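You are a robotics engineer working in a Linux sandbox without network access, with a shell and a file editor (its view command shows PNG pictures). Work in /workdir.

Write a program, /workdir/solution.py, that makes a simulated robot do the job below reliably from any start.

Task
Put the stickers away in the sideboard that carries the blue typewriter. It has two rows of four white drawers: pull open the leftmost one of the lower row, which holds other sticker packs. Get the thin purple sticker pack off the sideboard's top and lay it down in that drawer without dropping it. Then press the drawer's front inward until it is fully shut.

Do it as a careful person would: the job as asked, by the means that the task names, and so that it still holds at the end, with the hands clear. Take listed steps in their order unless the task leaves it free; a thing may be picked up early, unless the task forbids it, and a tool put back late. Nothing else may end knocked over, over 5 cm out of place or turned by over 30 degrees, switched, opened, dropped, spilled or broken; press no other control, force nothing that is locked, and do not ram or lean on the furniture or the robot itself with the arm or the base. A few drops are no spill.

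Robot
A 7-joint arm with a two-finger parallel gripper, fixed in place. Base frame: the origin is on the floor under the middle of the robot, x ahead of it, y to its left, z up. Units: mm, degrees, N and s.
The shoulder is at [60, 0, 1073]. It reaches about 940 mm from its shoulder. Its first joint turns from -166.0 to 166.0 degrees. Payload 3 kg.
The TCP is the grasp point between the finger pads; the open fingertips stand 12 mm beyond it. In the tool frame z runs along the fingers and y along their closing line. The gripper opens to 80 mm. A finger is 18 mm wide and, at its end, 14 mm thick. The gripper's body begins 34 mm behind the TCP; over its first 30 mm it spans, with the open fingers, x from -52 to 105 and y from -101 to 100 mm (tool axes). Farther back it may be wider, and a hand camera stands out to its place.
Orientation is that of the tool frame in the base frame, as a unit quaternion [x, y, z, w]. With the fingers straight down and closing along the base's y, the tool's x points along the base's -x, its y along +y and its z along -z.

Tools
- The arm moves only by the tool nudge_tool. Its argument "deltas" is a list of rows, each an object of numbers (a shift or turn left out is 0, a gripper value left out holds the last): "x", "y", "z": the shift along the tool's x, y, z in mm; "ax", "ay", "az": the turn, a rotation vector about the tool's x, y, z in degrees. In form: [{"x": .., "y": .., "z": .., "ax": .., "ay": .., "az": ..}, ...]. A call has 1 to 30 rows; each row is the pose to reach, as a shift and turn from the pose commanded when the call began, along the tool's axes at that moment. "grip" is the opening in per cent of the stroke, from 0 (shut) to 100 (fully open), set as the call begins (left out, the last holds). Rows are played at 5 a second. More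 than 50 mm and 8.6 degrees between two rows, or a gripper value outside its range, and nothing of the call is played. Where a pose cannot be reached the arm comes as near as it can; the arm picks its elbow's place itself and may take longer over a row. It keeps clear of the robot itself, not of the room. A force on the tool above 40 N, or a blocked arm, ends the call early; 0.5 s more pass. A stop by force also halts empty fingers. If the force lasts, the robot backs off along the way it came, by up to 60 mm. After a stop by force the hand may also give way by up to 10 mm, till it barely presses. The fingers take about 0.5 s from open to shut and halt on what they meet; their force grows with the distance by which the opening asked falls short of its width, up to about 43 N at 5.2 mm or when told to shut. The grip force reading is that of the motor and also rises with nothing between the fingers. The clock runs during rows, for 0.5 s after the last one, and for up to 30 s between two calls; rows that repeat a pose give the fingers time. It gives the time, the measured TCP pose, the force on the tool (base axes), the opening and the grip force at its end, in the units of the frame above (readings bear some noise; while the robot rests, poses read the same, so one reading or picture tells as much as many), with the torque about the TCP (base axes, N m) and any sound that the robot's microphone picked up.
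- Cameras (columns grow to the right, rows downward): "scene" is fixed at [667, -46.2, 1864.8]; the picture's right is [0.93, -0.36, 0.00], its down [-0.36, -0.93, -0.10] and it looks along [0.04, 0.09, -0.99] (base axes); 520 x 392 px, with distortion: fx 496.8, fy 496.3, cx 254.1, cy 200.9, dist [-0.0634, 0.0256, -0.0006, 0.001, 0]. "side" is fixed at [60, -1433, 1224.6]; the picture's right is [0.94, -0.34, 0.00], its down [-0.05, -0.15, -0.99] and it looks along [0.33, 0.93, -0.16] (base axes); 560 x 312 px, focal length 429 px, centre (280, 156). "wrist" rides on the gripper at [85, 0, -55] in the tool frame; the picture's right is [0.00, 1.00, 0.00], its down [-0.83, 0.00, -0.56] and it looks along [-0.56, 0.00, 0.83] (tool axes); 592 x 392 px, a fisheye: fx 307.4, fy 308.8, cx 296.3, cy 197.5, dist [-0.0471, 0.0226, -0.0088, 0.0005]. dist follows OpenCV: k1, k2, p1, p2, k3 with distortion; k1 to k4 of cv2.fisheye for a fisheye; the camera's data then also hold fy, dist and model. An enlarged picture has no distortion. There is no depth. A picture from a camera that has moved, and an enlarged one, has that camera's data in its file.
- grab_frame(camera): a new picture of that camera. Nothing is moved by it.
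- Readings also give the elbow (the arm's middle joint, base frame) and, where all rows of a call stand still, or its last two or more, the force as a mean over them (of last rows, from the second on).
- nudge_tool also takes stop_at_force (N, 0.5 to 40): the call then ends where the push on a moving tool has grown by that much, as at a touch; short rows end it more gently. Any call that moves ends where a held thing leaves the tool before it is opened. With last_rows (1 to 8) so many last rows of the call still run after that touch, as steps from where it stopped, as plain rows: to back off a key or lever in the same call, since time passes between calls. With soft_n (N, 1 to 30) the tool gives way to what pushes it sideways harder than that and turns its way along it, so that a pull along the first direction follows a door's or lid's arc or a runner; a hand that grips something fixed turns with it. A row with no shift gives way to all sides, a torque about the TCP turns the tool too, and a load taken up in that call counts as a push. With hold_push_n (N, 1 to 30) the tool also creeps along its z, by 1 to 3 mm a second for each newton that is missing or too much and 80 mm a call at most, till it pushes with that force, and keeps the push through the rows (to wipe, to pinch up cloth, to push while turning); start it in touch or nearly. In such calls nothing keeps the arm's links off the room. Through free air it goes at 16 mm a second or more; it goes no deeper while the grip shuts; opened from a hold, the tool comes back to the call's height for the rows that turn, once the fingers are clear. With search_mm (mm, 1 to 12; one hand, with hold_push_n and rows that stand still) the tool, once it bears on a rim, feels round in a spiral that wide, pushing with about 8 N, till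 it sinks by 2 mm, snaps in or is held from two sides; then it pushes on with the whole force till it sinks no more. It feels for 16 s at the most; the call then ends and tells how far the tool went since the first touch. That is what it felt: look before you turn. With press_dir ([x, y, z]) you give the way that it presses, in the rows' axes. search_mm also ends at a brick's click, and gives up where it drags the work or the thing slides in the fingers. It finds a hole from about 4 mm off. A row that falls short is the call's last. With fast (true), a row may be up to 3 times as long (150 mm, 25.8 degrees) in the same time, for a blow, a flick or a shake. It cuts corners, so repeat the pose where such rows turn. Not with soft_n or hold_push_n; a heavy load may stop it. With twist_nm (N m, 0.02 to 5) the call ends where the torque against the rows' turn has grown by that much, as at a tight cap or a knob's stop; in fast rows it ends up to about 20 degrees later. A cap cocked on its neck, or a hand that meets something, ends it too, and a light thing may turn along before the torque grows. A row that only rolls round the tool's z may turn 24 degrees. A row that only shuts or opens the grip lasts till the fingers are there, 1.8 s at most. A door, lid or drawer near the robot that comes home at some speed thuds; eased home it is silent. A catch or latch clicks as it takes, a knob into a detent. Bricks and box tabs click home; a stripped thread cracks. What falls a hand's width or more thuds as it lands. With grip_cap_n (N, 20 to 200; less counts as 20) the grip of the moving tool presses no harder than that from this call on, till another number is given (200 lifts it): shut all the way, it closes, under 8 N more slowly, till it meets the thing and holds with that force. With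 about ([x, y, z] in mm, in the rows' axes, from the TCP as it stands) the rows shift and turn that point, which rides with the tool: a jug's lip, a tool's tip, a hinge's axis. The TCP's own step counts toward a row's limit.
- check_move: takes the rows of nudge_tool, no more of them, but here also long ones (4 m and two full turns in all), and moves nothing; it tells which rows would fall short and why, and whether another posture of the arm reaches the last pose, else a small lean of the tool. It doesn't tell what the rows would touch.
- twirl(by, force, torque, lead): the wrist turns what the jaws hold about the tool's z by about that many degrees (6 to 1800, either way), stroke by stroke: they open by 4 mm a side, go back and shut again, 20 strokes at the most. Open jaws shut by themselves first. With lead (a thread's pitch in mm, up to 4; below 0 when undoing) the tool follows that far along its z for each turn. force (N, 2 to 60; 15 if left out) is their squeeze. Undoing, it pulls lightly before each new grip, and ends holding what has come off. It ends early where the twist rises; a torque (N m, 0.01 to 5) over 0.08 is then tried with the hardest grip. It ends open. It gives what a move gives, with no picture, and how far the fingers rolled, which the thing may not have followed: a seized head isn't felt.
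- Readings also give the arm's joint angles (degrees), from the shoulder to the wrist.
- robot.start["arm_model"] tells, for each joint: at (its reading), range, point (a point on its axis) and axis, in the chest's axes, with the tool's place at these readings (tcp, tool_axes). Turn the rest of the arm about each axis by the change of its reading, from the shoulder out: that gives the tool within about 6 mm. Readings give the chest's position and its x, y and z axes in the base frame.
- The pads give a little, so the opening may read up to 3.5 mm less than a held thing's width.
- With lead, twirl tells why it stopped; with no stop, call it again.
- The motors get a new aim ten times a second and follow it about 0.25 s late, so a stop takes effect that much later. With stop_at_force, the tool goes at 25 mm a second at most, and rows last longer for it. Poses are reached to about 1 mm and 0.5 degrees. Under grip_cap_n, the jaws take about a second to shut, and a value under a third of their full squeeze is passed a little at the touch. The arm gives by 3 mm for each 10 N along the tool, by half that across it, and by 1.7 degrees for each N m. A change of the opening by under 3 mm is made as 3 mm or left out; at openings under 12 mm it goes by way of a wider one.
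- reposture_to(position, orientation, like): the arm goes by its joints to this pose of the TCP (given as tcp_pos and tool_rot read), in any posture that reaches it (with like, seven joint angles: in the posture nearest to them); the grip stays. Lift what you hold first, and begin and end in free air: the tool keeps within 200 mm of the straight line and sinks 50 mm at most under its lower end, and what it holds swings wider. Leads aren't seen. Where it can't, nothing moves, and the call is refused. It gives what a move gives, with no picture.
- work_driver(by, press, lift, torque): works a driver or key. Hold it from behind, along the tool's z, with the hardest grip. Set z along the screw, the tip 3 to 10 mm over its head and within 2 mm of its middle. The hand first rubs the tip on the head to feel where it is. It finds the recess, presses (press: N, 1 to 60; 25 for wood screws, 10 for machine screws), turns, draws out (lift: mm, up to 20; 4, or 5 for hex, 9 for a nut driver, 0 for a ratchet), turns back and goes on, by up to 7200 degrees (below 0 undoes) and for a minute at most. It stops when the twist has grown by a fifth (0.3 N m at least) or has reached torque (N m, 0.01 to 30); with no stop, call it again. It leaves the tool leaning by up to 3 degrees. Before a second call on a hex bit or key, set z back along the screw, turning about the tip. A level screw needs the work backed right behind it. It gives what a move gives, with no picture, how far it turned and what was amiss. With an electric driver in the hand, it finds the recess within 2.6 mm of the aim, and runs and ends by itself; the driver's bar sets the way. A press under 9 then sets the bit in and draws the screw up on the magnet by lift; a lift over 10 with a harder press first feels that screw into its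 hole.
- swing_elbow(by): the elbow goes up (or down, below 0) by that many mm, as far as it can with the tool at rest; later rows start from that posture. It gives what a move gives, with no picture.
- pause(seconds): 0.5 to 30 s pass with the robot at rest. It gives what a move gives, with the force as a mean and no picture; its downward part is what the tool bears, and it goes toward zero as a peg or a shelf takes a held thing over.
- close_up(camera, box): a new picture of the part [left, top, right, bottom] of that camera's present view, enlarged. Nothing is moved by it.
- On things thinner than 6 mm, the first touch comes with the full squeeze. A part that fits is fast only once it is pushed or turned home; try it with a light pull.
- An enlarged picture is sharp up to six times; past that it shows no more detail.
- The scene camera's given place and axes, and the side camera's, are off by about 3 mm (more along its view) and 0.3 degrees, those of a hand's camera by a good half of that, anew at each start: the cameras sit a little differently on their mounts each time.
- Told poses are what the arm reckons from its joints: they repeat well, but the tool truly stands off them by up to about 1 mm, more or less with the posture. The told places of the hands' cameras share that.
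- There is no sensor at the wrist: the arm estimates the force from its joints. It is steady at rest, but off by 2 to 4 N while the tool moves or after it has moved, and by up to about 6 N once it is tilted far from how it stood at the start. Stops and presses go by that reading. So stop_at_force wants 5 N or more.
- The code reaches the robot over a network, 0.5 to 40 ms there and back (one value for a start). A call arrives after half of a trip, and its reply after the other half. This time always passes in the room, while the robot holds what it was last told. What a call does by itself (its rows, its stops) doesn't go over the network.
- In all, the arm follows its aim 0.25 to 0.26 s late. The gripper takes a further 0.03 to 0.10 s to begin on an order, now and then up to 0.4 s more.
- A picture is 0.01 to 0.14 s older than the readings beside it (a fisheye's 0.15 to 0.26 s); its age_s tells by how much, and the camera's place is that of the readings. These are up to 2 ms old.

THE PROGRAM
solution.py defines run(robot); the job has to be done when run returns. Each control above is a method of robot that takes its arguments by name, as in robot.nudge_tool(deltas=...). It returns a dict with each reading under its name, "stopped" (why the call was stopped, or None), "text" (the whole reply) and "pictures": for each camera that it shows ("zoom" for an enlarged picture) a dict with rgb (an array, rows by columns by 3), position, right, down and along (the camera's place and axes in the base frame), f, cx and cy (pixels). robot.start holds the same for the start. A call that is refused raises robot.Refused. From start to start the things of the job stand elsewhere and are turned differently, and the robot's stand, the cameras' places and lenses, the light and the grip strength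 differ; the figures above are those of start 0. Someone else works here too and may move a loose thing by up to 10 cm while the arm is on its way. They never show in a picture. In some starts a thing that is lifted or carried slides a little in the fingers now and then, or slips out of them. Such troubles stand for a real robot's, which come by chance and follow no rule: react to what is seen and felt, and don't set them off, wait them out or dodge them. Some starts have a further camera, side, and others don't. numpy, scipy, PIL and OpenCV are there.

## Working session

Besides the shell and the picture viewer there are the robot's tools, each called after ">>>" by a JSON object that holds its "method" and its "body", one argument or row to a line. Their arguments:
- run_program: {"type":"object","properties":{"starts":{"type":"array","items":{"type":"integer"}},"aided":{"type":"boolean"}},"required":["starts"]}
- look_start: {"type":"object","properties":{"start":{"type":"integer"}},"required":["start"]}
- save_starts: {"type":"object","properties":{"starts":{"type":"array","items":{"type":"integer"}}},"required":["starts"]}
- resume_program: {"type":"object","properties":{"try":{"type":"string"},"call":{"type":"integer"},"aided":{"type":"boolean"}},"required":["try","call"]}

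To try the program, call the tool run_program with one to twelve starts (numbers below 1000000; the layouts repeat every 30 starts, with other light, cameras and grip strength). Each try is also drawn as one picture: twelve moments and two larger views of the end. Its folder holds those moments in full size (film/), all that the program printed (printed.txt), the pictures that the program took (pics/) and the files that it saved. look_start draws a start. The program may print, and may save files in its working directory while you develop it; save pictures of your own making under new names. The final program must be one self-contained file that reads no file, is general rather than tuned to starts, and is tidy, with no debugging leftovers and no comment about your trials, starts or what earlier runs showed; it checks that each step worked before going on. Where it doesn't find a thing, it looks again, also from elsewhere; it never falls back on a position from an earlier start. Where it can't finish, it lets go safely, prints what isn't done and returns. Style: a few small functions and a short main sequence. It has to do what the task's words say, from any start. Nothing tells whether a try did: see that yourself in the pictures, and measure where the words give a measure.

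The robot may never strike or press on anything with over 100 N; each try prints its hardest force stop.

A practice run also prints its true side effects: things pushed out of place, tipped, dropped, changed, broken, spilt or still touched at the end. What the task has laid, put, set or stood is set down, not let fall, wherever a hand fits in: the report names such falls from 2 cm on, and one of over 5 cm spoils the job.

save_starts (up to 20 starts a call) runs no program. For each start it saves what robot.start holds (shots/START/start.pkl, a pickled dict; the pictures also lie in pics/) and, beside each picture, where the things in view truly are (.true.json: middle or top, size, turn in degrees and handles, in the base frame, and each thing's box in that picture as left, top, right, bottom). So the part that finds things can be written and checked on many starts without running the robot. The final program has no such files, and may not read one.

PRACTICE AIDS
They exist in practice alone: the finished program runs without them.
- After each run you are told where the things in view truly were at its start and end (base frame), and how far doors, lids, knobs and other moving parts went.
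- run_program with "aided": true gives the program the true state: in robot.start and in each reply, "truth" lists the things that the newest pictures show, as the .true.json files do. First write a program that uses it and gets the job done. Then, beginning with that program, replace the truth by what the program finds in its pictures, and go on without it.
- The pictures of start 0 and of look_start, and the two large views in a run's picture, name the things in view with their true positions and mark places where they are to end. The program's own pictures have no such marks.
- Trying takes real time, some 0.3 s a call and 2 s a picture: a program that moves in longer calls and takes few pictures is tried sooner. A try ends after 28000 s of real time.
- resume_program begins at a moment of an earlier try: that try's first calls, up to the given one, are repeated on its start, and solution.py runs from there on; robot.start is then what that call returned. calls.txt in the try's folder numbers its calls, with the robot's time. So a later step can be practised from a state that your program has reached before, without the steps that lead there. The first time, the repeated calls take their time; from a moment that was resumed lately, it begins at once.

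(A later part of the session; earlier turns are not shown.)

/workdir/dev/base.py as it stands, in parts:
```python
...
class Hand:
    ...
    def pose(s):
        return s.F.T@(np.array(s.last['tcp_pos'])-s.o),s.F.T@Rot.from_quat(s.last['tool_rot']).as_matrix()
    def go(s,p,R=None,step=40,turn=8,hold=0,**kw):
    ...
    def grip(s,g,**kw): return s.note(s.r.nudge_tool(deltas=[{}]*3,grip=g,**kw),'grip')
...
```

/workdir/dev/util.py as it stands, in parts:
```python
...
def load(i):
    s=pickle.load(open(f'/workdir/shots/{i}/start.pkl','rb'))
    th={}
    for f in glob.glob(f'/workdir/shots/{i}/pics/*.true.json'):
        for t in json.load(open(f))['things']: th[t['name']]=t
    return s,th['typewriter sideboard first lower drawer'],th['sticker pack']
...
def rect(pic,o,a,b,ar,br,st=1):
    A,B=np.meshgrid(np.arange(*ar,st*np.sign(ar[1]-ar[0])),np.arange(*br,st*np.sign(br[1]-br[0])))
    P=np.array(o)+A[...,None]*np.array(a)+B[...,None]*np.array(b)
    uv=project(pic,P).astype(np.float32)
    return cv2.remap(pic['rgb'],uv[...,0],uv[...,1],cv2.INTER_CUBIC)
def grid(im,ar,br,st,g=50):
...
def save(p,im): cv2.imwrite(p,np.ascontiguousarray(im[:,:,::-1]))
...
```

View /tmp/m.png

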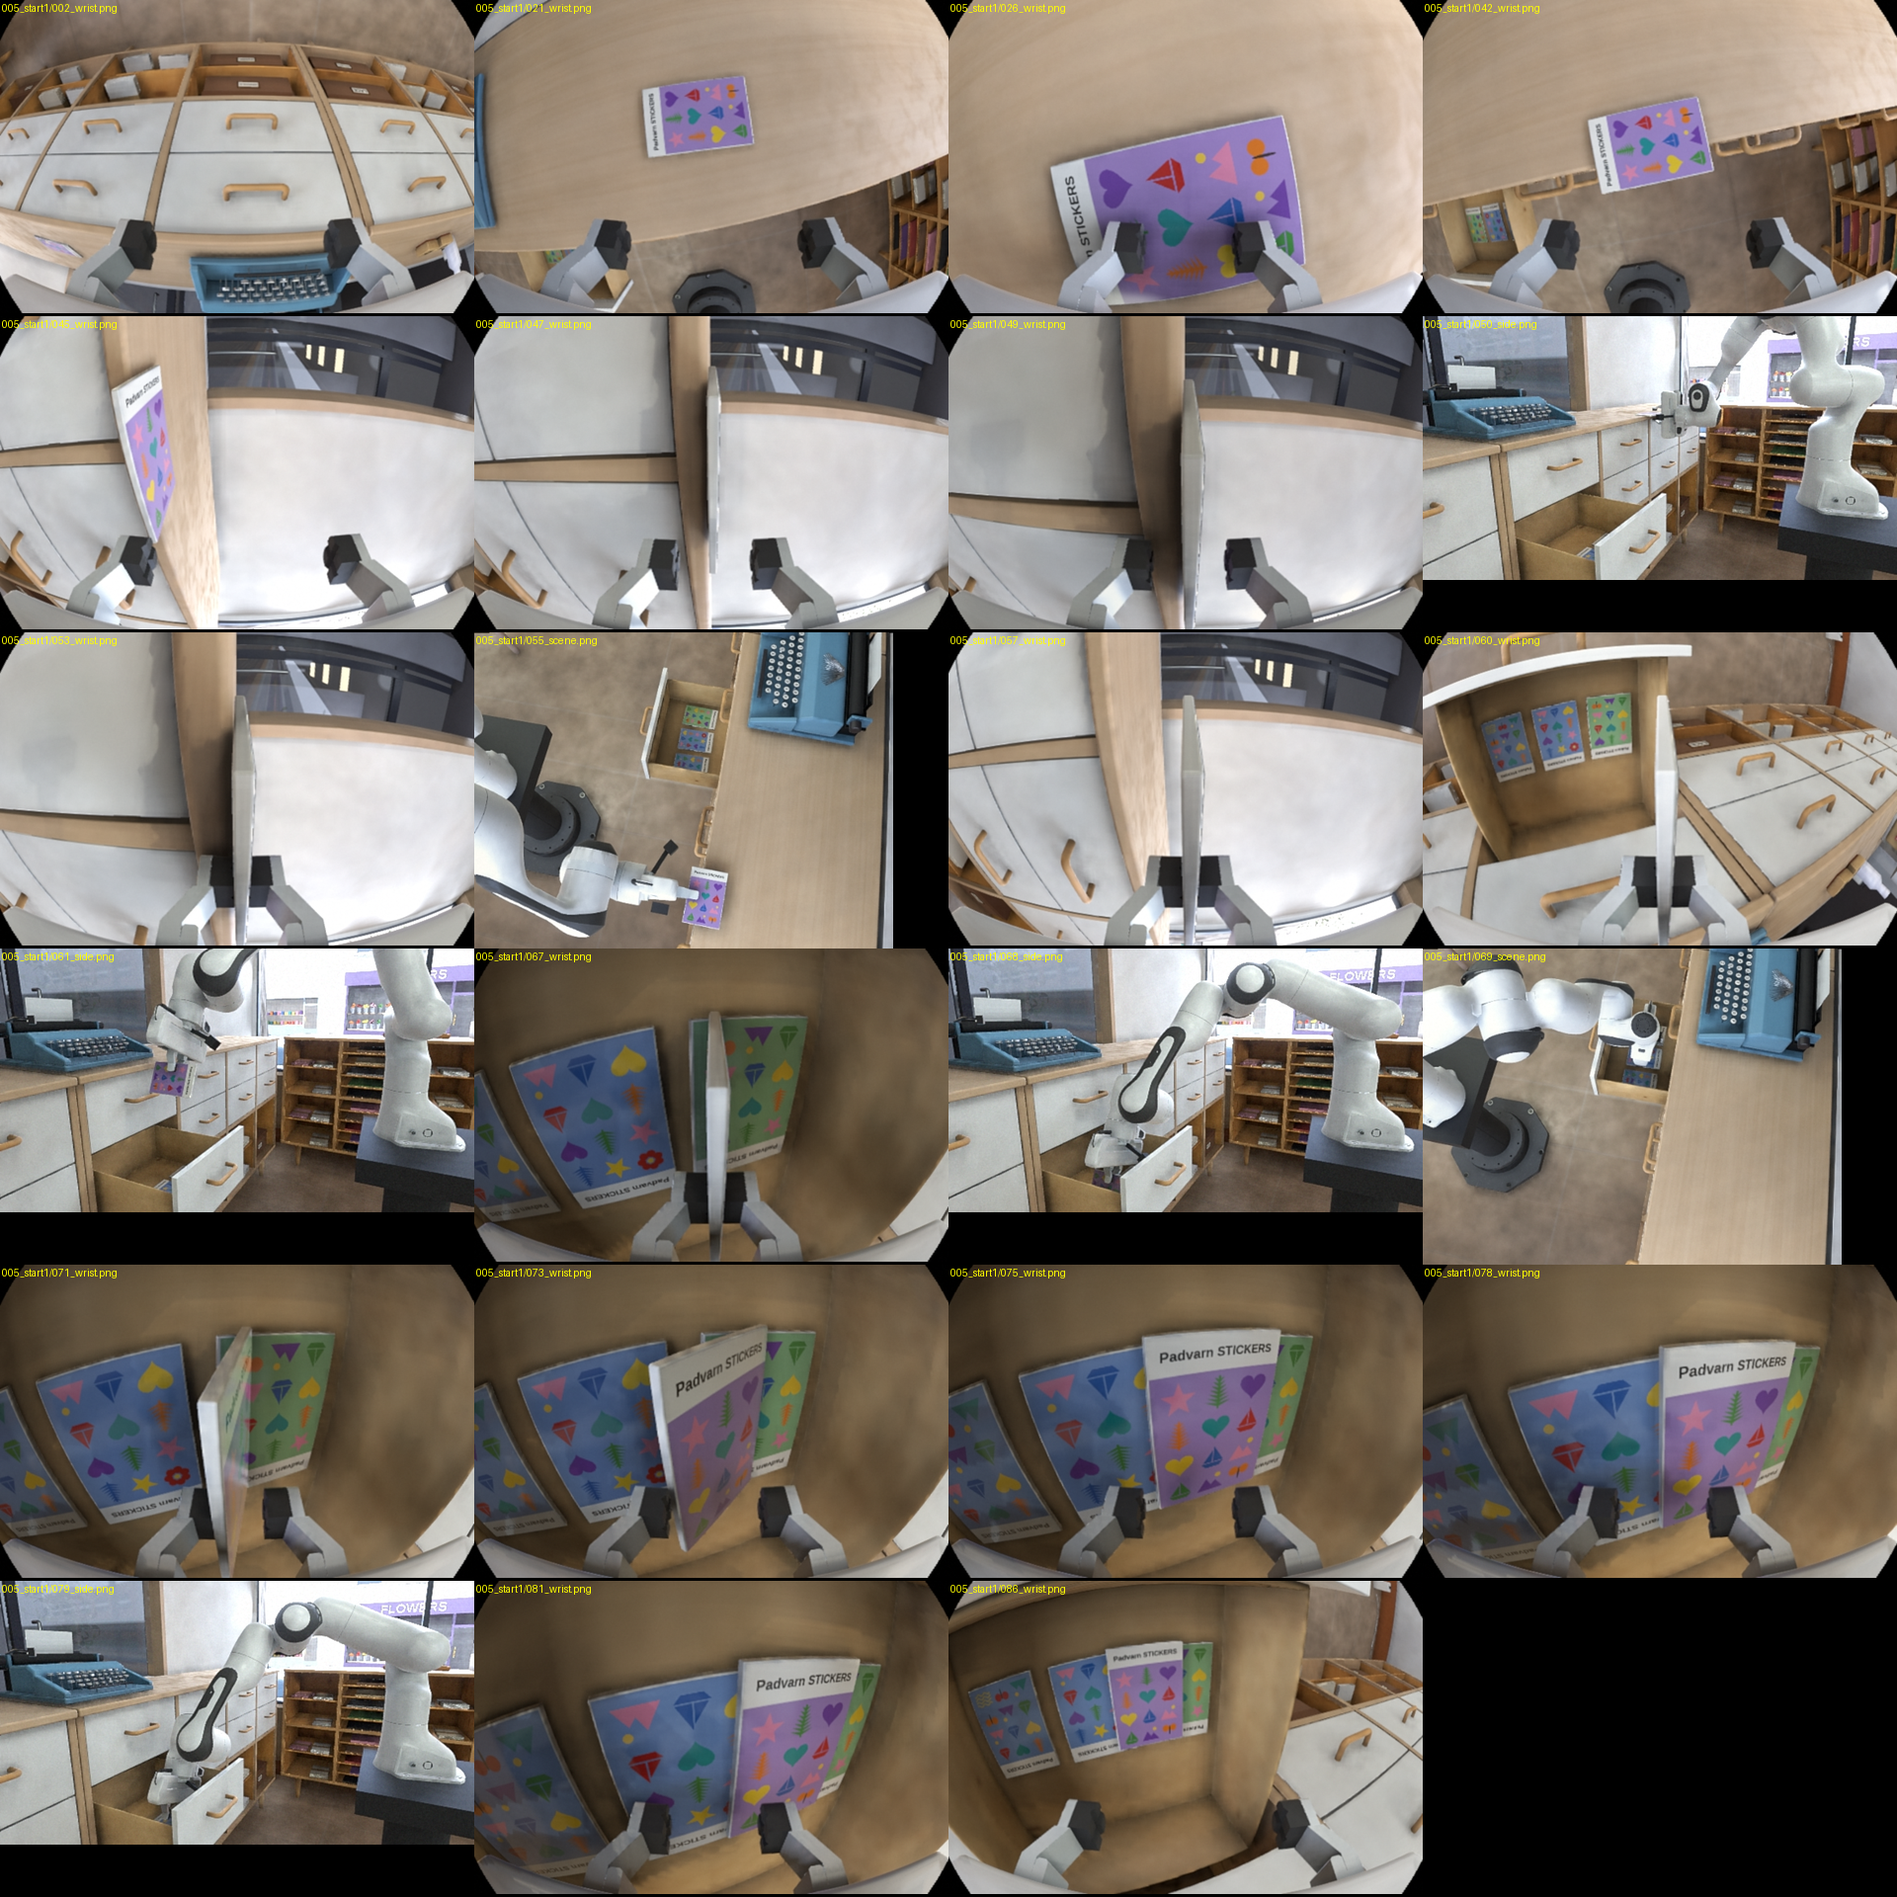

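```bash
cd /workdir; sed -n '56,64p' runs/005_start1/calls.txt | cut -c1-150; cat > dev/aid2.py <<'E'
def show(h,robot):
    rep=robot.grab_frame(camera='wrist')
    for t in rep['truth']:
        if t['name']=='sticker pack':
            c=h.F.T@(np.array(t['centre'])-h.o)
            if c[2]>589: print('PACK',c,t['tilt'],'foot',round(c[1]+40*np.cos(np.radians(t['tilt'])),1),'tcp',h.pose()[0],h.last['width'])
def run(robot):
    h=Hand.__new__(Hand);h.r=robot;h.last=robot.start;h.F=np.eye(3);h.o=np.array([708,323,0.])
    h.note=lambda rep,tag:(setattr(h,'last',rep),rep['stopped'] and print(rep['stopped']),rep)[2]
    show(h,robot)
    p,R=h.pose();phi=np.radians(22)
    z=np.array([0,np.sin(phi),-np.cos(phi)]);y=np.array([0,np.cos(phi),np.sin(phi)])
    foot=p+z*68-y*2.5
    h.grip(14);show(h,robot)
    w=11
    for a,r,g in[(62,72,20),(57,77,26),(52,80,32),(46,80,38),(40,80,44),(33,80,50),(26,80,50),(19,80,50),(19,90,50),(19,100,50)]:
        w=g*.8;a=np.radians(a)
        pad=foot+np.array([0,-r*np.cos(a),min(r,80)*np.sin(a)])
        h.go(pad+y*w/2,R,step=1.5,grip=g,hold=1);show(h,robot)
E
cat dev/base.py dev/aid2.py > solution.py
```

```text
56 72.8 s grab_frame
57 72.8 s grab_frame
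58 74.0 s nudge_tool
59 74.0 s grab_frame
60 75.1 s nudge_tool
61 75.2 s grab_frame
62 76.9 s nudge_tool
63 76.9 s grab_frame
64 79.0 s nudge_tool
```

>>> {"method": "resume_program", "body": {
  "try": "005_start1",
  "call": 57,
  "aided": true
}}

```text
start 1: the program ran to its end; ended at 92 s after 23 calls; force stops 0; side effects: none; picture: runs/006_start1/film.png
truly, at the start (base frame, mm): typewriter sideboard first lower drawer middle [860.0, 323.0, 635.0], slid to 0.0 (shut 0.0, open 260.0); sticker pack middle [860.0, -152.0, 952.0], turned -5.0 degrees
truly, at the end (base frame, mm): typewriter sideboard first lower drawer middle [609.0, 323.0, 635.0], slid to 250.6 (shut 0.0, open 260.0); sticker pack middle [633.0, 389.0, 592.0], turned 90.0 degrees; typewriter sideboard first lower drawer top [649.0, 323.0, 584.0], turned -90.0 degrees; sticker pack middle [639.0, 325.0, 587.0], turned -89.0 degrees; sticker pack middle [638.0, 225.0, 587.0], turned -88.0 degrees; sticker pack middle [638.0, 421.0, 587.0], turned -91.0 degrees; typewriter sideboard first upper drawer middle [860.0, 323.0, 813.0], slid to 0.0 (shut 0.0, open 260.0); stencils box middle [930.0, 323.0, 440.0], turned -91.0 degrees; space bar middle [791.0, 360.0, 984.0], slid to -0.0 (shut 0.0, open 8.0); letter n key middle [810.0, 326.0, 992.0], slid to -0.0 (shut 0.0, open 9.0); letter m key middle [810.0, 304.0, 992.0], slid to -0.0 (shut 0.0, open 9.0); letter b key middle [810.0, 349.0, 992.0], slid to -0.0 (shut 0.0, open 9.0); letter v key middle [810.0, 371.0, 992.0], slid to -0.0 (shut 0.0, open 9.0); letter c key middle [810.0, 394.0, 992.0], slid to -0.0 (shut 0.0, open 9.0); letter x key middle [810.0, 416.0, 992.0], slid to -0.0 (shut 0.0, open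 9.0); typewriter sideboard second lower drawer middle [860.0, -40.0, 635.0], slid to 0.0 (shut 0.0, open 260.0)
truly, parts that move: typewriter sideboard first lower drawer slides from 0 (shut) to 260 (open) mm: 0 at the start, 0 to 250.6 on the way, 250.6 at the end; space bar slides from 0 (shut) to 8 (open) mm: -0 at the start, -0 to -0 on the way, -0 at the end; letter m key slides from 0 (shut) to 9 (open) mm: -0 at the start, -0 to -0 on the way, -0 at the end; letter n key slides from 0 (shut) to 9 (open) mm: -0 at the start, -0 to -0 on the way, -0 at the end; letter b key slides from 0 (shut) to 9 (open) mm: -0 at the start, -0 to -0 on the way, -0 at the end; letter v key slides from 0 (shut) to 9 (open) mm: -0 at the start, -0 to -0 on the way, -0 at the end; letter c key slides from 0 (shut) to 9 (open) mm: -0 at the start, -0 to -0 on the way, -0 at the end; letter k key slides from 0 (shut) to 9 (open) mm: -0 at the start, -0 to -0 on the way, -0 at the end
PACK [-75.  56. 627.] 68 foot 71.0 tcp [-74.4  45.6 654.1] 5.0
PACK [-75.  55. 627.] 65 foot 71.9 tcp [-75.3  45.2 654.3] 11.0
PACK [-75.  53. 625.] 60 foot 73.0 tcp [-73.7  41.8 656. ] 16.0
PACK [-75.  64. 609.] 25 foot 100.3 tcp [-74.7  37.2 659.1] 21.0
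PACK [-75.  66. 592.] 0 foot 106.0 tcp [-74.8  31.3 658. ] 26.0
PACK [-75.  66. 592.] 0 foot 106.0 tcp [-74.   27.  652.8] 30.0
PACK [-75.  66. 592.] 0 foot 106.0 tcp [-74.2  23.4 647.7] 35.0
PACK [-75.  66. 592.] 0 foot 106.0 tcp [-74.4  21.1 641.4] 40.0
PACK [-75.  66. 592.] 0 foot 106.0 tcp [-74.6  14.8 633.6] 40.0
PACK [-75.  66. 592.] 0 foot 106.0 tcp [-74.3  12.3 623.1] 40.0
PACK [-75.  66. 592.] 0 foot 106.0 tcp [-74.3   1.2 623.7] 40.0
PACK [-75.  66. 592.] 0 foot 106.0 tcp [-74.5  -6.6 624. ] 40.0
```

```bash
cd /workdir/dev; python3 - <<'E'
from util import *
from scipy.spatial.transform import Rotation as Rot
s,d,p=load(1);pic=s['pictures']['wrist'];R=Rot.from_quat(s['tool_rot']).as_matrix();o=np.array(s['tcp_pos'])
a=grid(rect(pic,o+9*R[:,0],R[:,1],R[:,2],(20,90),(-50,25),.1),(20,90),(-50,25),.1,10)
b=grid(rect(pic,o+9*R[:,0],R[:,1],R[:,2],(-90,-20),(-50,25),.1),(-90,-20),(-50,25),.1,10)
save('/tmp/a.png',np.hstack([b,a]))
E
```

```text
(no output)
```

View /tmp/a.png

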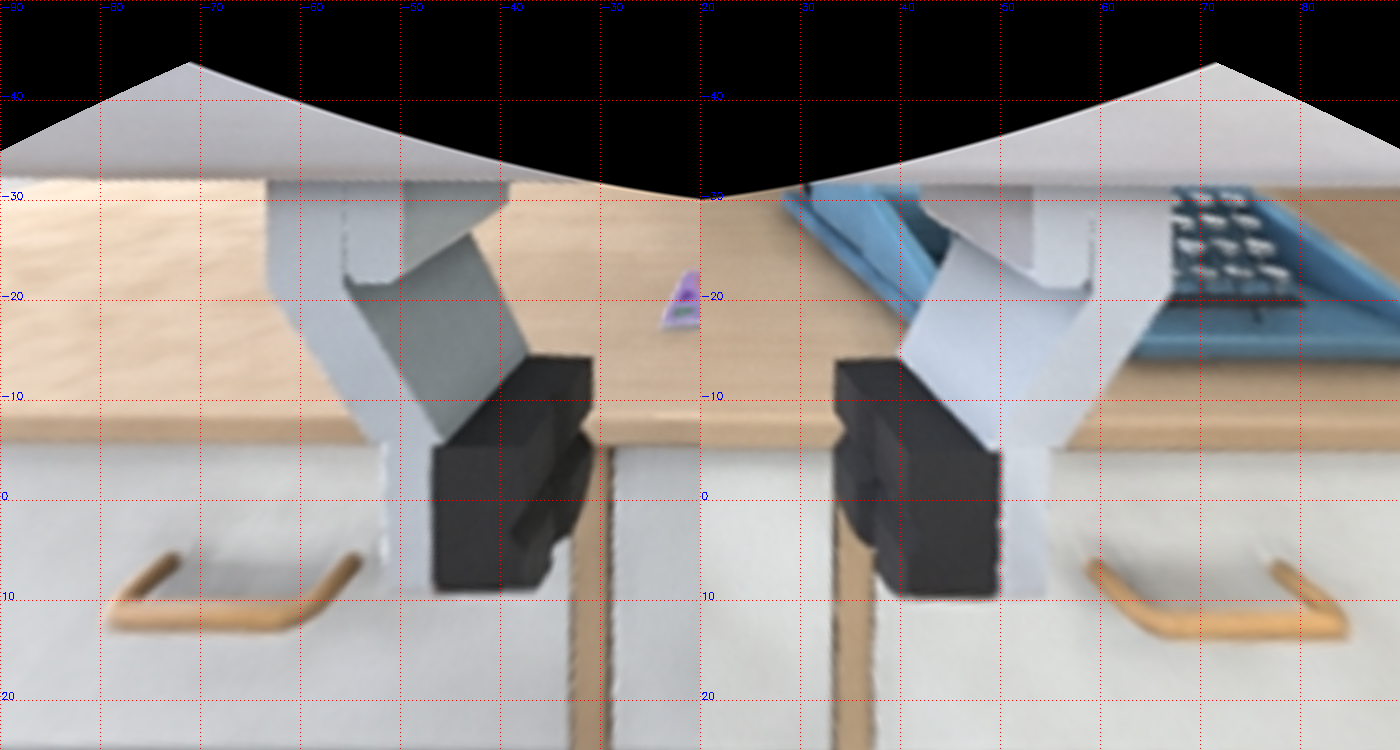

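```bash
cd /workdir; python3 - <<'E'
s=open('dev/aid2.py').read()
s=s[:s.index("    h.grip(14)")]+'''    for a,r,w in[(66,73,13),(58,72,17),(49,71,21),(40,70,26),(31,70,31),(21,70,36),(21,80,36),(21,90,36)]:
        a=np.radians(a)
        pad=foot+np.array([0,-r*np.cos(a),min(r,73)*np.sin(a)])
        h.go(pad+y*w/2+z*5.5,R,step=2,grip=w/.8);show(h,robot)
'''
open('dev/aid2.py','w').write(s)
E
cat dev/base.py dev/aid2.py > solution.py
```

```text
(no output)
```

>>> {"method": "resume_program", "body": {
  "try": "005_start1",
  "call": 57,
  "aided": true
}}

```text
start 1: the program ran to its end; ended at 87 s after 17 calls; force stops 0; side effects: none; picture: runs/007_start1/film.png
truly, at the start (base frame, mm): typewriter sideboard first lower drawer middle [860.0, 323.0, 635.0], slid to 0.0 (shut 0.0, open 260.0); sticker pack middle [860.0, -152.0, 952.0], turned -5.0 degrees
truly, at the end (base frame, mm): typewriter sideboard first lower drawer middle [609.0, 323.0, 635.0], slid to 250.6 (shut 0.0, open 260.0); sticker pack middle [633.0, 394.0, 592.0], turned 88.0 degrees; typewriter sideboard first lower drawer top [649.0, 323.0, 584.0], turned -90.0 degrees; sticker pack middle [639.0, 325.0, 587.0], turned -89.0 degrees; sticker pack middle [638.0, 421.0, 587.0], turned -91.0 degrees; sticker pack middle [638.0, 225.0, 587.0], turned -88.0 degrees; typewriter sideboard first upper drawer middle [860.0, 323.0, 813.0], slid to 0.0 (shut 0.0, open 260.0); space bar middle [791.0, 360.0, 984.0], slid to -0.0 (shut 0.0, open 8.0); letter n key middle [810.0, 326.0, 992.0], slid to -0.0 (shut 0.0, open 9.0); letter m key middle [810.0, 304.0, 992.0], slid to -0.0 (shut 0.0, open 9.0); letter b key middle [810.0, 349.0, 992.0], slid to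 -0.0 (shut 0.0, open 9.0); letter v key middle [810.0, 371.0, 992.0], slid to -0.0 (shut 0.0, open 9.0); letter c key middle [810.0, 394.0, 992.0], slid to -0.0 (shut 0.0, open 9.0); letter x key middle [810.0, 416.0, 992.0], slid to -0.0 (shut 0.0, open 9.0); letter z key middle [810.0, 439.0, 992.0], slid to -0.0 (shut 0.0, open 9.0); typewriter sideboard second lower drawer middle [860.0, -40.0, 635.0], slid to 0.0 (shut 0.0, open 260.0)
truly, parts that move: typewriter sideboard first lower drawer slides from 0 (shut) to 260 (open) mm: 0 at the start, 0 to 250.6 on the way, 250.6 at the end; typewriter sideboard first upper drawer slides from 0 (shut) to 260 (open) mm: 0 at the start, 0 to 0 on the way, 0 at the end; space bar slides from 0 (shut) to 8 (open) mm: -0 at the start, -0 to -0 on the way, -0 at the end; letter v key slides from 0 (shut) to 9 (open) mm: -0 at the start, -0 to -0 on the way, -0 at the end; letter b key slides from 0 (shut) to 9 (open) mm: -0 at the start, -0 to -0 on the way, -0 at the end; letter c key slides from 0 (shut) to 9 (open) mm: -0 at the start, -0 to -0 on the way, -0 at the end; letter n key slides from 0 (shut) to 9 (open) mm: -0 at the start, -0 to -0 on the way, -0 at the end; letter x key slides from 0 (shut) to 9 (open) mm: -0 at the start, -0 to -0 on the way, -0 at the end
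PACK [-75.  56. 627.] 68 foot 71.0 tcp [-74.4  45.6 654.1] 5.0
PACK [-75.  55. 627.] 65 foot 71.9 tcp [-75.1  46.5 654. ] 13.0
PACK [-75.  56. 623.] 53 foot 80.1 tcp [-74.4  41.7 649.2] 17.0
PACK [-75.  71. 592.] 0 foot 111.0 tcp [-74.3  32.5 642.9] 21.0
PACK [-75.  71. 592.] 0 foot 111.0 tcp [-74.2  30.  634.9] 26.0
PACK [-75.  71. 592.] 0 foot 111.0 tcp [-74.8  24.7 626.5] 31.0
PACK [-75.  71. 592.] 0 foot 111.0 tcp [-73.8  22.4 616.9] 36.0
PACK [-75.  71. 592.] 0 foot 111.0 tcp [-74.5  13.1 617.7] 36.0
PACK [-75.  71. 592.] 0 foot 111.0 tcp [-74.2   2.6 618.1] 36.0
```

```bash
cd /workdir; python3 - <<'E'
s=open('dev/aid2.py').read()
s=s[:s.index("    for a,r,w")]+'''    for a,r,w in[(68,73.5,13),(68,73.5,19),(68,73.5,25),(68,73.5,31),(62,73.5,31),(56,73.5,31),(50,73.5,31),(42,73.5,31),(33,73.5,31),(23,73.5,31),(21,90,31)]:
        a=np.radians(a)
        pad=foot+np.array([0,-r*np.cos(a),min(r,73.5)*np.sin(a)])
        h.go(pad+y*w/2+z*5.5,R,step=1.5,grip=w/.8);show(h,robot)
'''
open('dev/aid2.py','w').write(s)
E
cat dev/base.py dev/aid2.py > solution.py
```

```text
(no output)
```

>>> {"method": "resume_program", "body": {
  "try": "005_start1",
  "call": 57,
  "aided": true
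}}

```text
start 1: the program ran to its end; ended at 92 s after 23 calls; force stops 0; side effects: none; picture: runs/008_start1/film.png
truly, at the start (base frame, mm): typewriter sideboard first lower drawer middle [860.0, 323.0, 635.0], slid to 0.0 (shut 0.0, open 260.0); sticker pack middle [860.0, -152.0, 952.0], turned -5.0 degrees
truly, at the end (base frame, mm): typewriter sideboard first lower drawer middle [609.0, 323.0, 635.0], slid to 250.6 (shut 0.0, open 260.0); sticker pack middle [633.0, 390.0, 592.0], turned 89.0 degrees; typewriter sideboard first lower drawer top [649.0, 323.0, 584.0], turned -90.0 degrees; sticker pack middle [639.0, 325.0, 587.0], turned -89.0 degrees; sticker pack middle [638.0, 421.0, 587.0], turned -91.0 degrees; sticker pack middle [638.0, 225.0, 587.0], turned -88.0 degrees; typewriter sideboard first upper drawer middle [860.0, 323.0, 813.0], slid to 0.0 (shut 0.0, open 260.0); space bar middle [791.0, 360.0, 984.0], slid to -0.0 (shut 0.0, open 8.0); letter n key middle [810.0, 326.0, 992.0], slid to -0.0 (shut 0.0, open 9.0); letter m key middle [810.0, 304.0, 992.0], slid to -0.0 (shut 0.0, open 9.0); letter b key middle [810.0, 349.0, 992.0], slid to -0.0 (shut 0.0, open 9.0); letter v key middle [810.0, 371.0, 992.0], slid to -0.0 (shut 0.0, open 9.0); letter c key middle [810.0, 394.0, 992.0], slid to -0.0 (shut 0.0, open 9.0); letter x key middle [810.0, 416.0, 992.0], slid to -0.0 (shut 0.0, open 9.0); typewriter sideboard second lower drawer middle [860.0, -40.0, 635.0], slid to 0.0 (shut 0.0, open 260.0); letter z key middle [810.0, 439.0, 992.0], slid to -0.0 (shut 0.0, open 9.0)
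truly, parts that move: typewriter sideboard first lower drawer slides from 0 (shut) to 260 (open) mm: 0 at the start, 0 to 250.6 on the way, 250.6 at the end; typewriter sideboard first upper drawer slides from 0 (shut) to 260 (open) mm: 0 at the start, 0 to 0 on the way, 0 at the end; space bar slides from 0 (shut) to 8 (open) mm: -0 at the start, -0 to -0 on the way, -0 at the end; letter v key slides from 0 (shut) to 9 (open) mm: -0 at the start, -0 to -0 on the way, -0 at the end; letter b key slides from 0 (shut) to 9 (open) mm: -0 at the start, -0 to -0 on the way, -0 at the end; letter c key slides from 0 (shut) to 9 (open) mm: -0 at the start, -0 to -0 on the way, -0 at the end; letter n key slides from 0 (shut) to 9 (open) mm: -0 at the start, -0 to -0 on the way, -0 at the end; letter x key slides from 0 (shut) to 9 (open) mm: -0 at the start, -0 to -0 on the way, -0 at the end
PACK [-75.  56. 627.] 68 foot 71.0 tcp [-74.4  45.6 654.1] 5.0
PACK [-75.  56. 627.] 67 foot 71.6 tcp [-74.9  48.9 655.2] 13.0
PACK [-75.  56. 627.] 67 foot 71.6 tcp [-74.7  51.8 656.4] 19.0
PACK [-75.  57. 627.] 68 foot 72.0 tcp [-74.5  55.1 658.7] 25.0
PACK [-75.  57. 627.] 67 foot 72.6 tcp [-73.8  57.6 658.8] 31.0
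PACK [-76.  53. 625.] 60 foot 73.0 tcp [-74.7  50.2 655.6] 31.0
PACK [-76.  53. 622.] 52 foot 77.6 tcp [-74.4  44.4 652. ] 31.0
PACK [-75.  67. 592.] 0 foot 107.0 tcp [-74.1  38.3 646.7] 31.0
PACK [-75.  67. 592.] 0 foot 107.0 tcp [-75.   30.1 640.5] 31.0
PACK [-75.  67. 592.] 0 foot 107.0 tcp [-73.6  23.8 630.7] 31.0
PACK [-75.  67. 592.] 0 foot 107.0 tcp [-75.2  17.8 619.1] 31.0
PACK [-75.  67. 592.] 0 foot 107.0 tcp [-74.3   1.7 617.3] 31.0
```

```bash
cd /workdir; ls; ls dev runs; cat dev/util.py dev/base.py dev/aid1.py
```

```text
dev
pics
runs
shots
solution.py
start0
tab.py
dev:
aid1.py
aid2.py
base.py
kin.py
mont.py
plan.py
trans.py
util.py

runs:
003_start1
004_start8
005_start1
006_start1
007_start1
008_start1
import pickle,json,glob
import numpy as np, cv2
def load(i):
    s=pickle.load(open(f'/workdir/shots/{i}/start.pkl','rb'))
    th={}
    for f in glob.glob(f'/workdir/shots/{i}/pics/*.true.json'):
        for t in json.load(open(f))['things']: th[t['name']]=t
    return s,th['typewriter sideboard first lower drawer'],th['sticker pack']
def loadpic(path):
    p=json.load(open(path.replace('.png','.json')))
    for k in('position','right','down','along','dist'):
        if k in p: p[k]=np.array(p[k],float)
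    p['rgb']=cv2.imread(path)[:,:,::-1].copy()
    return p
def project(pic,P):
    d=np.asarray(P,float)-pic['position']
    x,y,z=d@pic['right'],d@pic['down'],d@pic['along']
    k=pic.get('dist')
    if pic.get('model')=='fisheye':
        r=np.hypot(x,y)+1e-9; t=np.arctan2(r,z)
        s=t*(1+k[0]*t**2+k[1]*t**4+k[2]*t**6+k[3]*t**8)/r
        u,v=x*s,y*s; ok=t<1.05
    else:
        ok=z>1; z=np.maximum(z,1); u,v=x/z,y/z; ok&=u*u+v*v<1.5
        if k is not None:
            r2=u*u+v*v; s=1+k[0]*r2+k[1]*r2**2+k[4]*r2**3
            u,v=u*s+2*k[2]*u*v+k[3]*(r2+2*u*u),v*s+k[2]*(r2+2*v*v)+2*k[3]*u*v
    return np.where(ok[...,None],np.stack([pic['cx']+pic['f']*u,pic['cy']+pic.get('fy',pic['f'])*v],-1),-99)
def rect(pic,o,a,b,ar,br,st=1):
    A,B=np.meshgrid(np.arange(*ar,st*np.sign(ar[1]-ar[0])),np.arange(*br,st*np.sign(br[1]-br[0])))
    P=np.array(o)+A[...,None]*np.array(a)+B[...,None]*np.array(b)
    uv=project(pic,P).astype(np.float32)
    return cv2.remap(pic['rgb'],uv[...,0],uv[...,1],cv2.INTER_CUBIC)
def grid(im,ar,br,st,g=50):
    im=im.copy()
    for a in range(-3000,3000,g):
        c=int(round((a-ar[0])/st*np.sign(ar[1]-ar[0])))
        if 0<=c<im.shape[1]:
            im[::4,c]=(255,0,0); cv2.putText(im,str(a),(c+1,10),0,.33,(0,0,255))
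        c=int(round((a-br[0])/st*np.sign(br[1]-br[0])))
        if 0<=c<im.shape[0]:
            im[c,::4]=(255,0,0); cv2.putText(im,str(a),(1,c-1),0,.33,(0,0,255))
    return im
def save(p,im): cv2.imwrite(p,np.ascontiguousarray(im[:,:,::-1]))
def frame(d):
    X=-np.array(d['axis']);X/=np.linalg.norm(X);Y=np.cross([0,0,1],X);o=np.array(d['handles'][0]);o[2]=0
    return o,X,Y
import numpy as np, cv2
from scipy.spatial.transform import Rotation as Rot
np.set_printoptions(precision=1,suppress=True,linewidth=160)
class Arm:
    def __init__(s,start):
        m=start['arm_model'];c=np.array(start['chest position'])
        s.at=np.array(m['at']);s.rng=np.array(m['range']);s.pt=np.array(m['point'])+c;s.ax=np.array(m['axis']);s.ax/=np.linalg.norm(s.ax,axis=1)[:,None]
        s.tcp=np.array(m['tcp'])+c;s.R0=np.array(m['tool_axes']).T
    def fk(s,q):
        R=np.eye(3);t=np.zeros(3);P=[];A=[]
        Rs=Rot.from_rotvec(s.ax*np.radians(q-s.at)[:,None]).as_matrix()
        for i in range(7):
            P.append(R@s.pt[i]+t);A.append(R@s.ax[i])
            t=t+R@(s.pt[i]-Rs[i]@s.pt[i]);R=R@Rs[i]
        return R@s.tcp+t,R@s.R0,np.array(P),np.array(A)
    def ik(s,p,R,q0,n=60,center=0.0):
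        q=np.array(q0,float)
        for it in range(n):
            pp,RR,P,A=s.fk(q)
            e=np.r_[(p-pp)/300,Rot.from_matrix(R@RR.T).as_rotvec()]
            J=np.vstack([np.cross(A,pp-P).T/300,A.T])
            Jp=J.T@np.linalg.inv(J@J.T+1e-3*np.eye(6))
            dq=np.degrees(Jp@e)
            if center and it<n-10:
                g=center*(np.maximum(0,30-(q-s.rng[:,0]))-np.maximum(0,30-(s.rng[:,1]-q)))
                N=np.eye(7)-np.linalg.pinv(J)@J
                dq+=N@g
            dq*=min(1,20/max(np.abs(dq).max(),1e-9))
            q=np.clip(q+dq,s.rng[:,0],s.rng[:,1])
            if np.abs(dq).max()<.01:break
        pp,RR,P,A=s.fk(q)
        err=np.linalg.norm(p-pp)+5*np.degrees(Rot.from_matrix(R@RR.T).magnitude())
        return q,err
    def margin(s,q): return np.minimum(q-s.rng[:,0],s.rng[:,1]-q).min()
def axes(z,x):
    z=np.array(z,float);z/=np.linalg.norm(z);x=np.array(x,float);x-=z*(x@z);x/=np.linalg.norm(x)
    return np.c_[x,np.cross(z,x),z]
def rot(a,d): return Rot.from_euler(a,d,degrees=True).as_matrix()
class Hand:
    def __init__(s,robot):
        s.r=robot;s.last=robot.start;s.arm=Arm(robot.start);s.F=np.eye(3);s.o=np.zeros(3)
    def note(s,rep,tag):
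        s.last=rep;p,R=s.pose()
        print(tag,'t',rep['clock'],'p',p,'z',np.round(R[:,2],2).tolist(),'F',s.F.T@rep['wrist_force'],'w',rep['width'],rep['finger_force'],'q',np.round(rep['joint angles']).astype(int).tolist(),'stop',rep['stopped'])
        ex=[l for l in rep['text'].split('\n') if l.split(':')[0] not in('clock','tcp_pos','tool_rot','wrist_force','wrist_torque','width','finger_force','joint angles','elbow','chest position','chest axes')]
        if ex: print('     ',ex)
        return rep
    def pose(s):
        return s.F.T@(np.array(s.last['tcp_pos'])-s.o),s.F.T@Rot.from_quat(s.last['tool_rot']).as_matrix()
    def go(s,p,R=None,step=40,turn=8,hold=0,**kw):
        p0,R0=s.pose();R=R0 if R is None else R
        d=R0.T@(np.array(p)-p0);w=np.degrees(Rot.from_matrix(R0.T@R).as_rotvec())
        n=int(max(1,np.ceil(np.linalg.norm(d)/step),np.ceil(np.linalg.norm(w)/turn)))
        m=min(n,30-hold)
        rows=[dict(zip(('x','y','z','ax','ay','az'),map(float,np.r_[d,w]*k/n))) for k in range(1,m+1)]
        rep=s.note(s.r.nudge_tool(deltas=rows+rows[-1:]*hold,**kw),'go '+str(np.array(p)))
        if m<n and not rep['stopped']: return s.go(p,R,step,turn,hold,**kw)
        return rep
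    def grip(s,g,**kw): return s.note(s.r.nudge_tool(deltas=[{}]*3,grip=g,**kw),'grip')
    def jump(s,p,R,seed):
        P=s.o+s.F@p;RR=s.F@R
        q,e=s.arm.ik(P,RR,[np.degrees(np.arctan2(P[1],P[0]-60))+seed[0],*seed[1:]],center=.3)
        print('  ik',q,round(e,1))
        return s.note(s.r.reposture_to(position=P.tolist(),orientation=Rot.from_matrix(RR).as_quat().tolist(),like=q.tolist()),'jump '+str(np.array(p)))
def truth(rep,name):
    for t in rep['truth']:
        if t['name'].endswith(name): return t
def set_frame(h,robot):
    d=truth(robot.start,'lower drawer')
    X=-np.array(d['axis']);X/=np.linalg.norm(X);h.F=np.c_[X,np.cross([0,0,1],X),[0,0,1]];h.o=np.array(d['handles'][0])*[1,1,0]
def packs(h,robot,cam='wrist'):
    rep=robot.grab_frame(camera=cam);out=None
    for t in rep['truth']:
        if t['name']=='sticker pack':
            c=h.F.T@(np.array(t['centre'])-h.o);yaw=t['yaw']-np.degrees(np.arctan2(h.F[1,0],h.F[0,0]))
            print('PACK',c,round(yaw,1),t['tilt'])
            if c[2]>900: out=c,yaw
    return out
def jump(h,p,R,seed):
    P=h.o+h.F@p
    like=[float(np.degrees(np.arctan2(P[1],P[0]-60))+seed[0]),*seed[1:]]
    return h.note(h.r.reposture_to(position=P.tolist(),orientation=Rot.from_matrix(h.F@R).as_quat().tolist(),like=like),'jump '+str(np.array(p)))
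DOWN=axes([0,0,-1],[-1,0,0]);G=axes([1,0,0],[0,1,0]);PR=rot('y',-35)@axes([0,0,-1],[1,0,0]);H=rot('y',15)@G
def run(robot):
    h=Hand(robot);set_frame(h,robot)
    sh=h.F.T@(np.array([60,0,0])-h.o);gy=sh[1]-220
    jump(h,[-230,-30,1050],rot('y',-15)@DOWN,[0,0,0,125,-14,44,48]);robot.grab_frame(camera='wrist')
    jump(h,[-200,0,830],H,[12,30,0,132,-126,64,-104]);robot.grab_frame(camera='wrist')
    h.go([-80,0,690],H,grip=50,hold=2);robot.grab_frame(camera='wrist')
    h.go([2,0,682],H,step=15,hold=1);h.grip(0)
    h.go([-254,0,682],H,step=12,hold=2);robot.grab_frame(camera='wrist')
    h.grip(50)
    h.go([-300,0,690],H,step=20,hold=1);h.go([-300,0,850],H,hold=1);h.go([-200,0,1080],H,hold=1,grip=100)
    c=h.F.T@(np.array(truth(robot.start,'sticker pack')['centre'])-h.o)
    R=rot('z',-12)@PR
    jump(h,[c[0]-90,min(c[1],-260),1130],R,[0,20,0,100,0,28,-170])
    c,yaw=packs(h,robot)
    R0=rot('z',-12+yaw)@PR;off=np.array([-10,min(0,-233-c[1]),0])
    p=c+off
    h.go([p[0],p[1],1010],R0,grip=50 if off[1]>-20 else 0,hold=2);packs(h,robot)
    h.go([p[0],p[1],978],R0,step=15,hold=1)
    h.go([p[0],p[1],962],R0,step=3,stop_at_force=5);packs(h,robot)
    z=h.pose()[0][2];dn=lambda:(h.pose()[1].T@[0,0,-1]).tolist()
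    h.note(robot.nudge_tool(deltas=[{}]*3,hold_push_n=7,press_dir=dn()),'press')
    h.go(np.array([80,gy,h.pose()[0][2]])+rot('z',-yaw)@off,R,step=10,turn=2,hold_push_n=7,press_dir=dn())
    h.go(h.pose()[0]+[0,0,30],step=15,hold=1)
    h.go([20,gy,1110],R,grip=100,hold=2)
    c,yaw=packs(h,robot)
    R0=rot('z',-12+yaw)@PR;off=np.array([22,0,0]);p=c+off
    h.go([p[0],p[1],978],R0,grip=50,hold=2)
    h.go([p[0],p[1],962],R0,step=3,stop_at_force=5);packs(h,robot)
    h.note(robot.nudge_tool(deltas=[{}]*3,hold_push_n=7,press_dir=dn()),'press')
    h.go(np.array([30,gy,h.pose()[0][2]])+rot('z',-yaw)@off,R,step=6,turn=2,hold_push_n=7,press_dir=dn())
    h.go(h.pose()[0]+[0,0,30],step=15,hold=1)
    h.go([-25,gy,1110],R,grip=100,hold=2)
    c,yaw=packs(h,robot)
    jump(h,[-70,c[1],1020],G,[-40,14,35,133,146,56,-79]);packs(h,robot)
    h.go([-45,c[1],953],G,grip=40,hold=2);packs(h,robot)
    h.go([4,c[1],953],G,step=8,hold=2);packs(h,robot);robot.grab_frame(camera='side')
    h.grip(0);packs(h,robot)
    h.go([4,c[1],975],G,step=8,hold=1);packs(h,robot,'scene')
    h.go([-110,c[1],1010],G,step=25,hold=1);packs(h,robot)
    a=22;L=rot('x',a)@DOWN
    jump(h,[-130,45,960],L,[-25,24,24,108,15,38,22]);packs(h,robot);robot.grab_frame(camera='side')
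    h.go([-98,45,780],L,step=30);h.go([-90,45,720],L,step=20);h.go([-75,45,668],L,step=15,hold=1)
    h.go([-75,45,635],L,step=3,stop_at_force=5);packs(h,robot);robot.grab_frame(camera='side');robot.grab_frame(camera='scene')
    p=h.pose()[0]
    h.go(p+[0,0,0],L,grip=25,hold=2);packs(h,robot)
    h.go(p+[0,-6,0],L,grip=50,step=3,hold=1);packs(h,robot)
    h.go(p+[0,-24,-8],L,step=4,hold=1);packs(h,robot)
    h.go([-75,p[1]-36,624],L,step=4,hold=1);packs(h,robot);robot.grab_frame(camera='side')
    h.go([-75,p[1]-48,624],L,step=3,hold=1);packs(h,robot)
    h.go([-75,25,665],L,step=15);h.go([-90,30,720],L,step=20);h.go([-98,30,780],L,step=30,grip=100,hold=2);packs(h,robot)
    h.go([-200,0,950],L)
    jump(h,[-300,0,870],H,[15,18,0,144,-115,67,-105]);robot.grab_frame(camera='wrist')
    h.go([-300,0,718],H,grip=0,hold=1);h.go([-255,0,718],H,step=20,hold=1)
    h.go([5,0,718],H,step=12,hold=1)
    h.go([30,0,718],H,step=3,stop_at_force=12)
    h.go([-80,0,690],H,grip=50,hold=2);robot.grab_frame(camera='wrist')
```

View /workdir/start0/pics/000_scene.png

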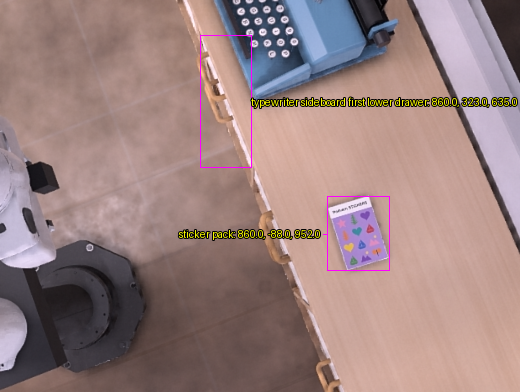

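```bash
cd /workdir; cat dev/mont.py; ls shots/0/pics; python dev/mont.py 6 300 $(for i in $(seq 0 29); do ls shots/$i/pics/*scene.png; done); cp /tmp/m.png /tmp/m1.png;  python dev/mont.py 6 300 $(for i in $(seq 0 29); do ls shots/$i/pics/*wrist.png; done); cp /tmp/m.png /tmp/m2.png
```

```text
import sys,glob
from PIL import Image,ImageDraw
cols=int(sys.argv[1]);w=int(sys.argv[2]);fs=sys.argv[3:];h=w*2//3
W=Image.new('RGB',(w*cols,h*((len(fs)+cols-1)//cols)))
for k,f in enumerate(fs):
    im=Image.open(f).convert('RGB');s=min(w/im.width,h/im.height);im=im.resize((int(im.width*s),int(im.height*s)),Image.LANCZOS)
    ImageDraw.Draw(im).text((2,2),'/'.join(f.split('/')[-3::2]),fill=(255,255,0))
    W.paste(im,(k%cols*w,k//cols*h))
W.save('/tmp/m.png')
000_scene.json
000_scene.png
000_scene.true.json
000_side.json
000_side.png
000_side.true.json
000_wrist.json
000_wrist.png
000_wrist.true.json
```

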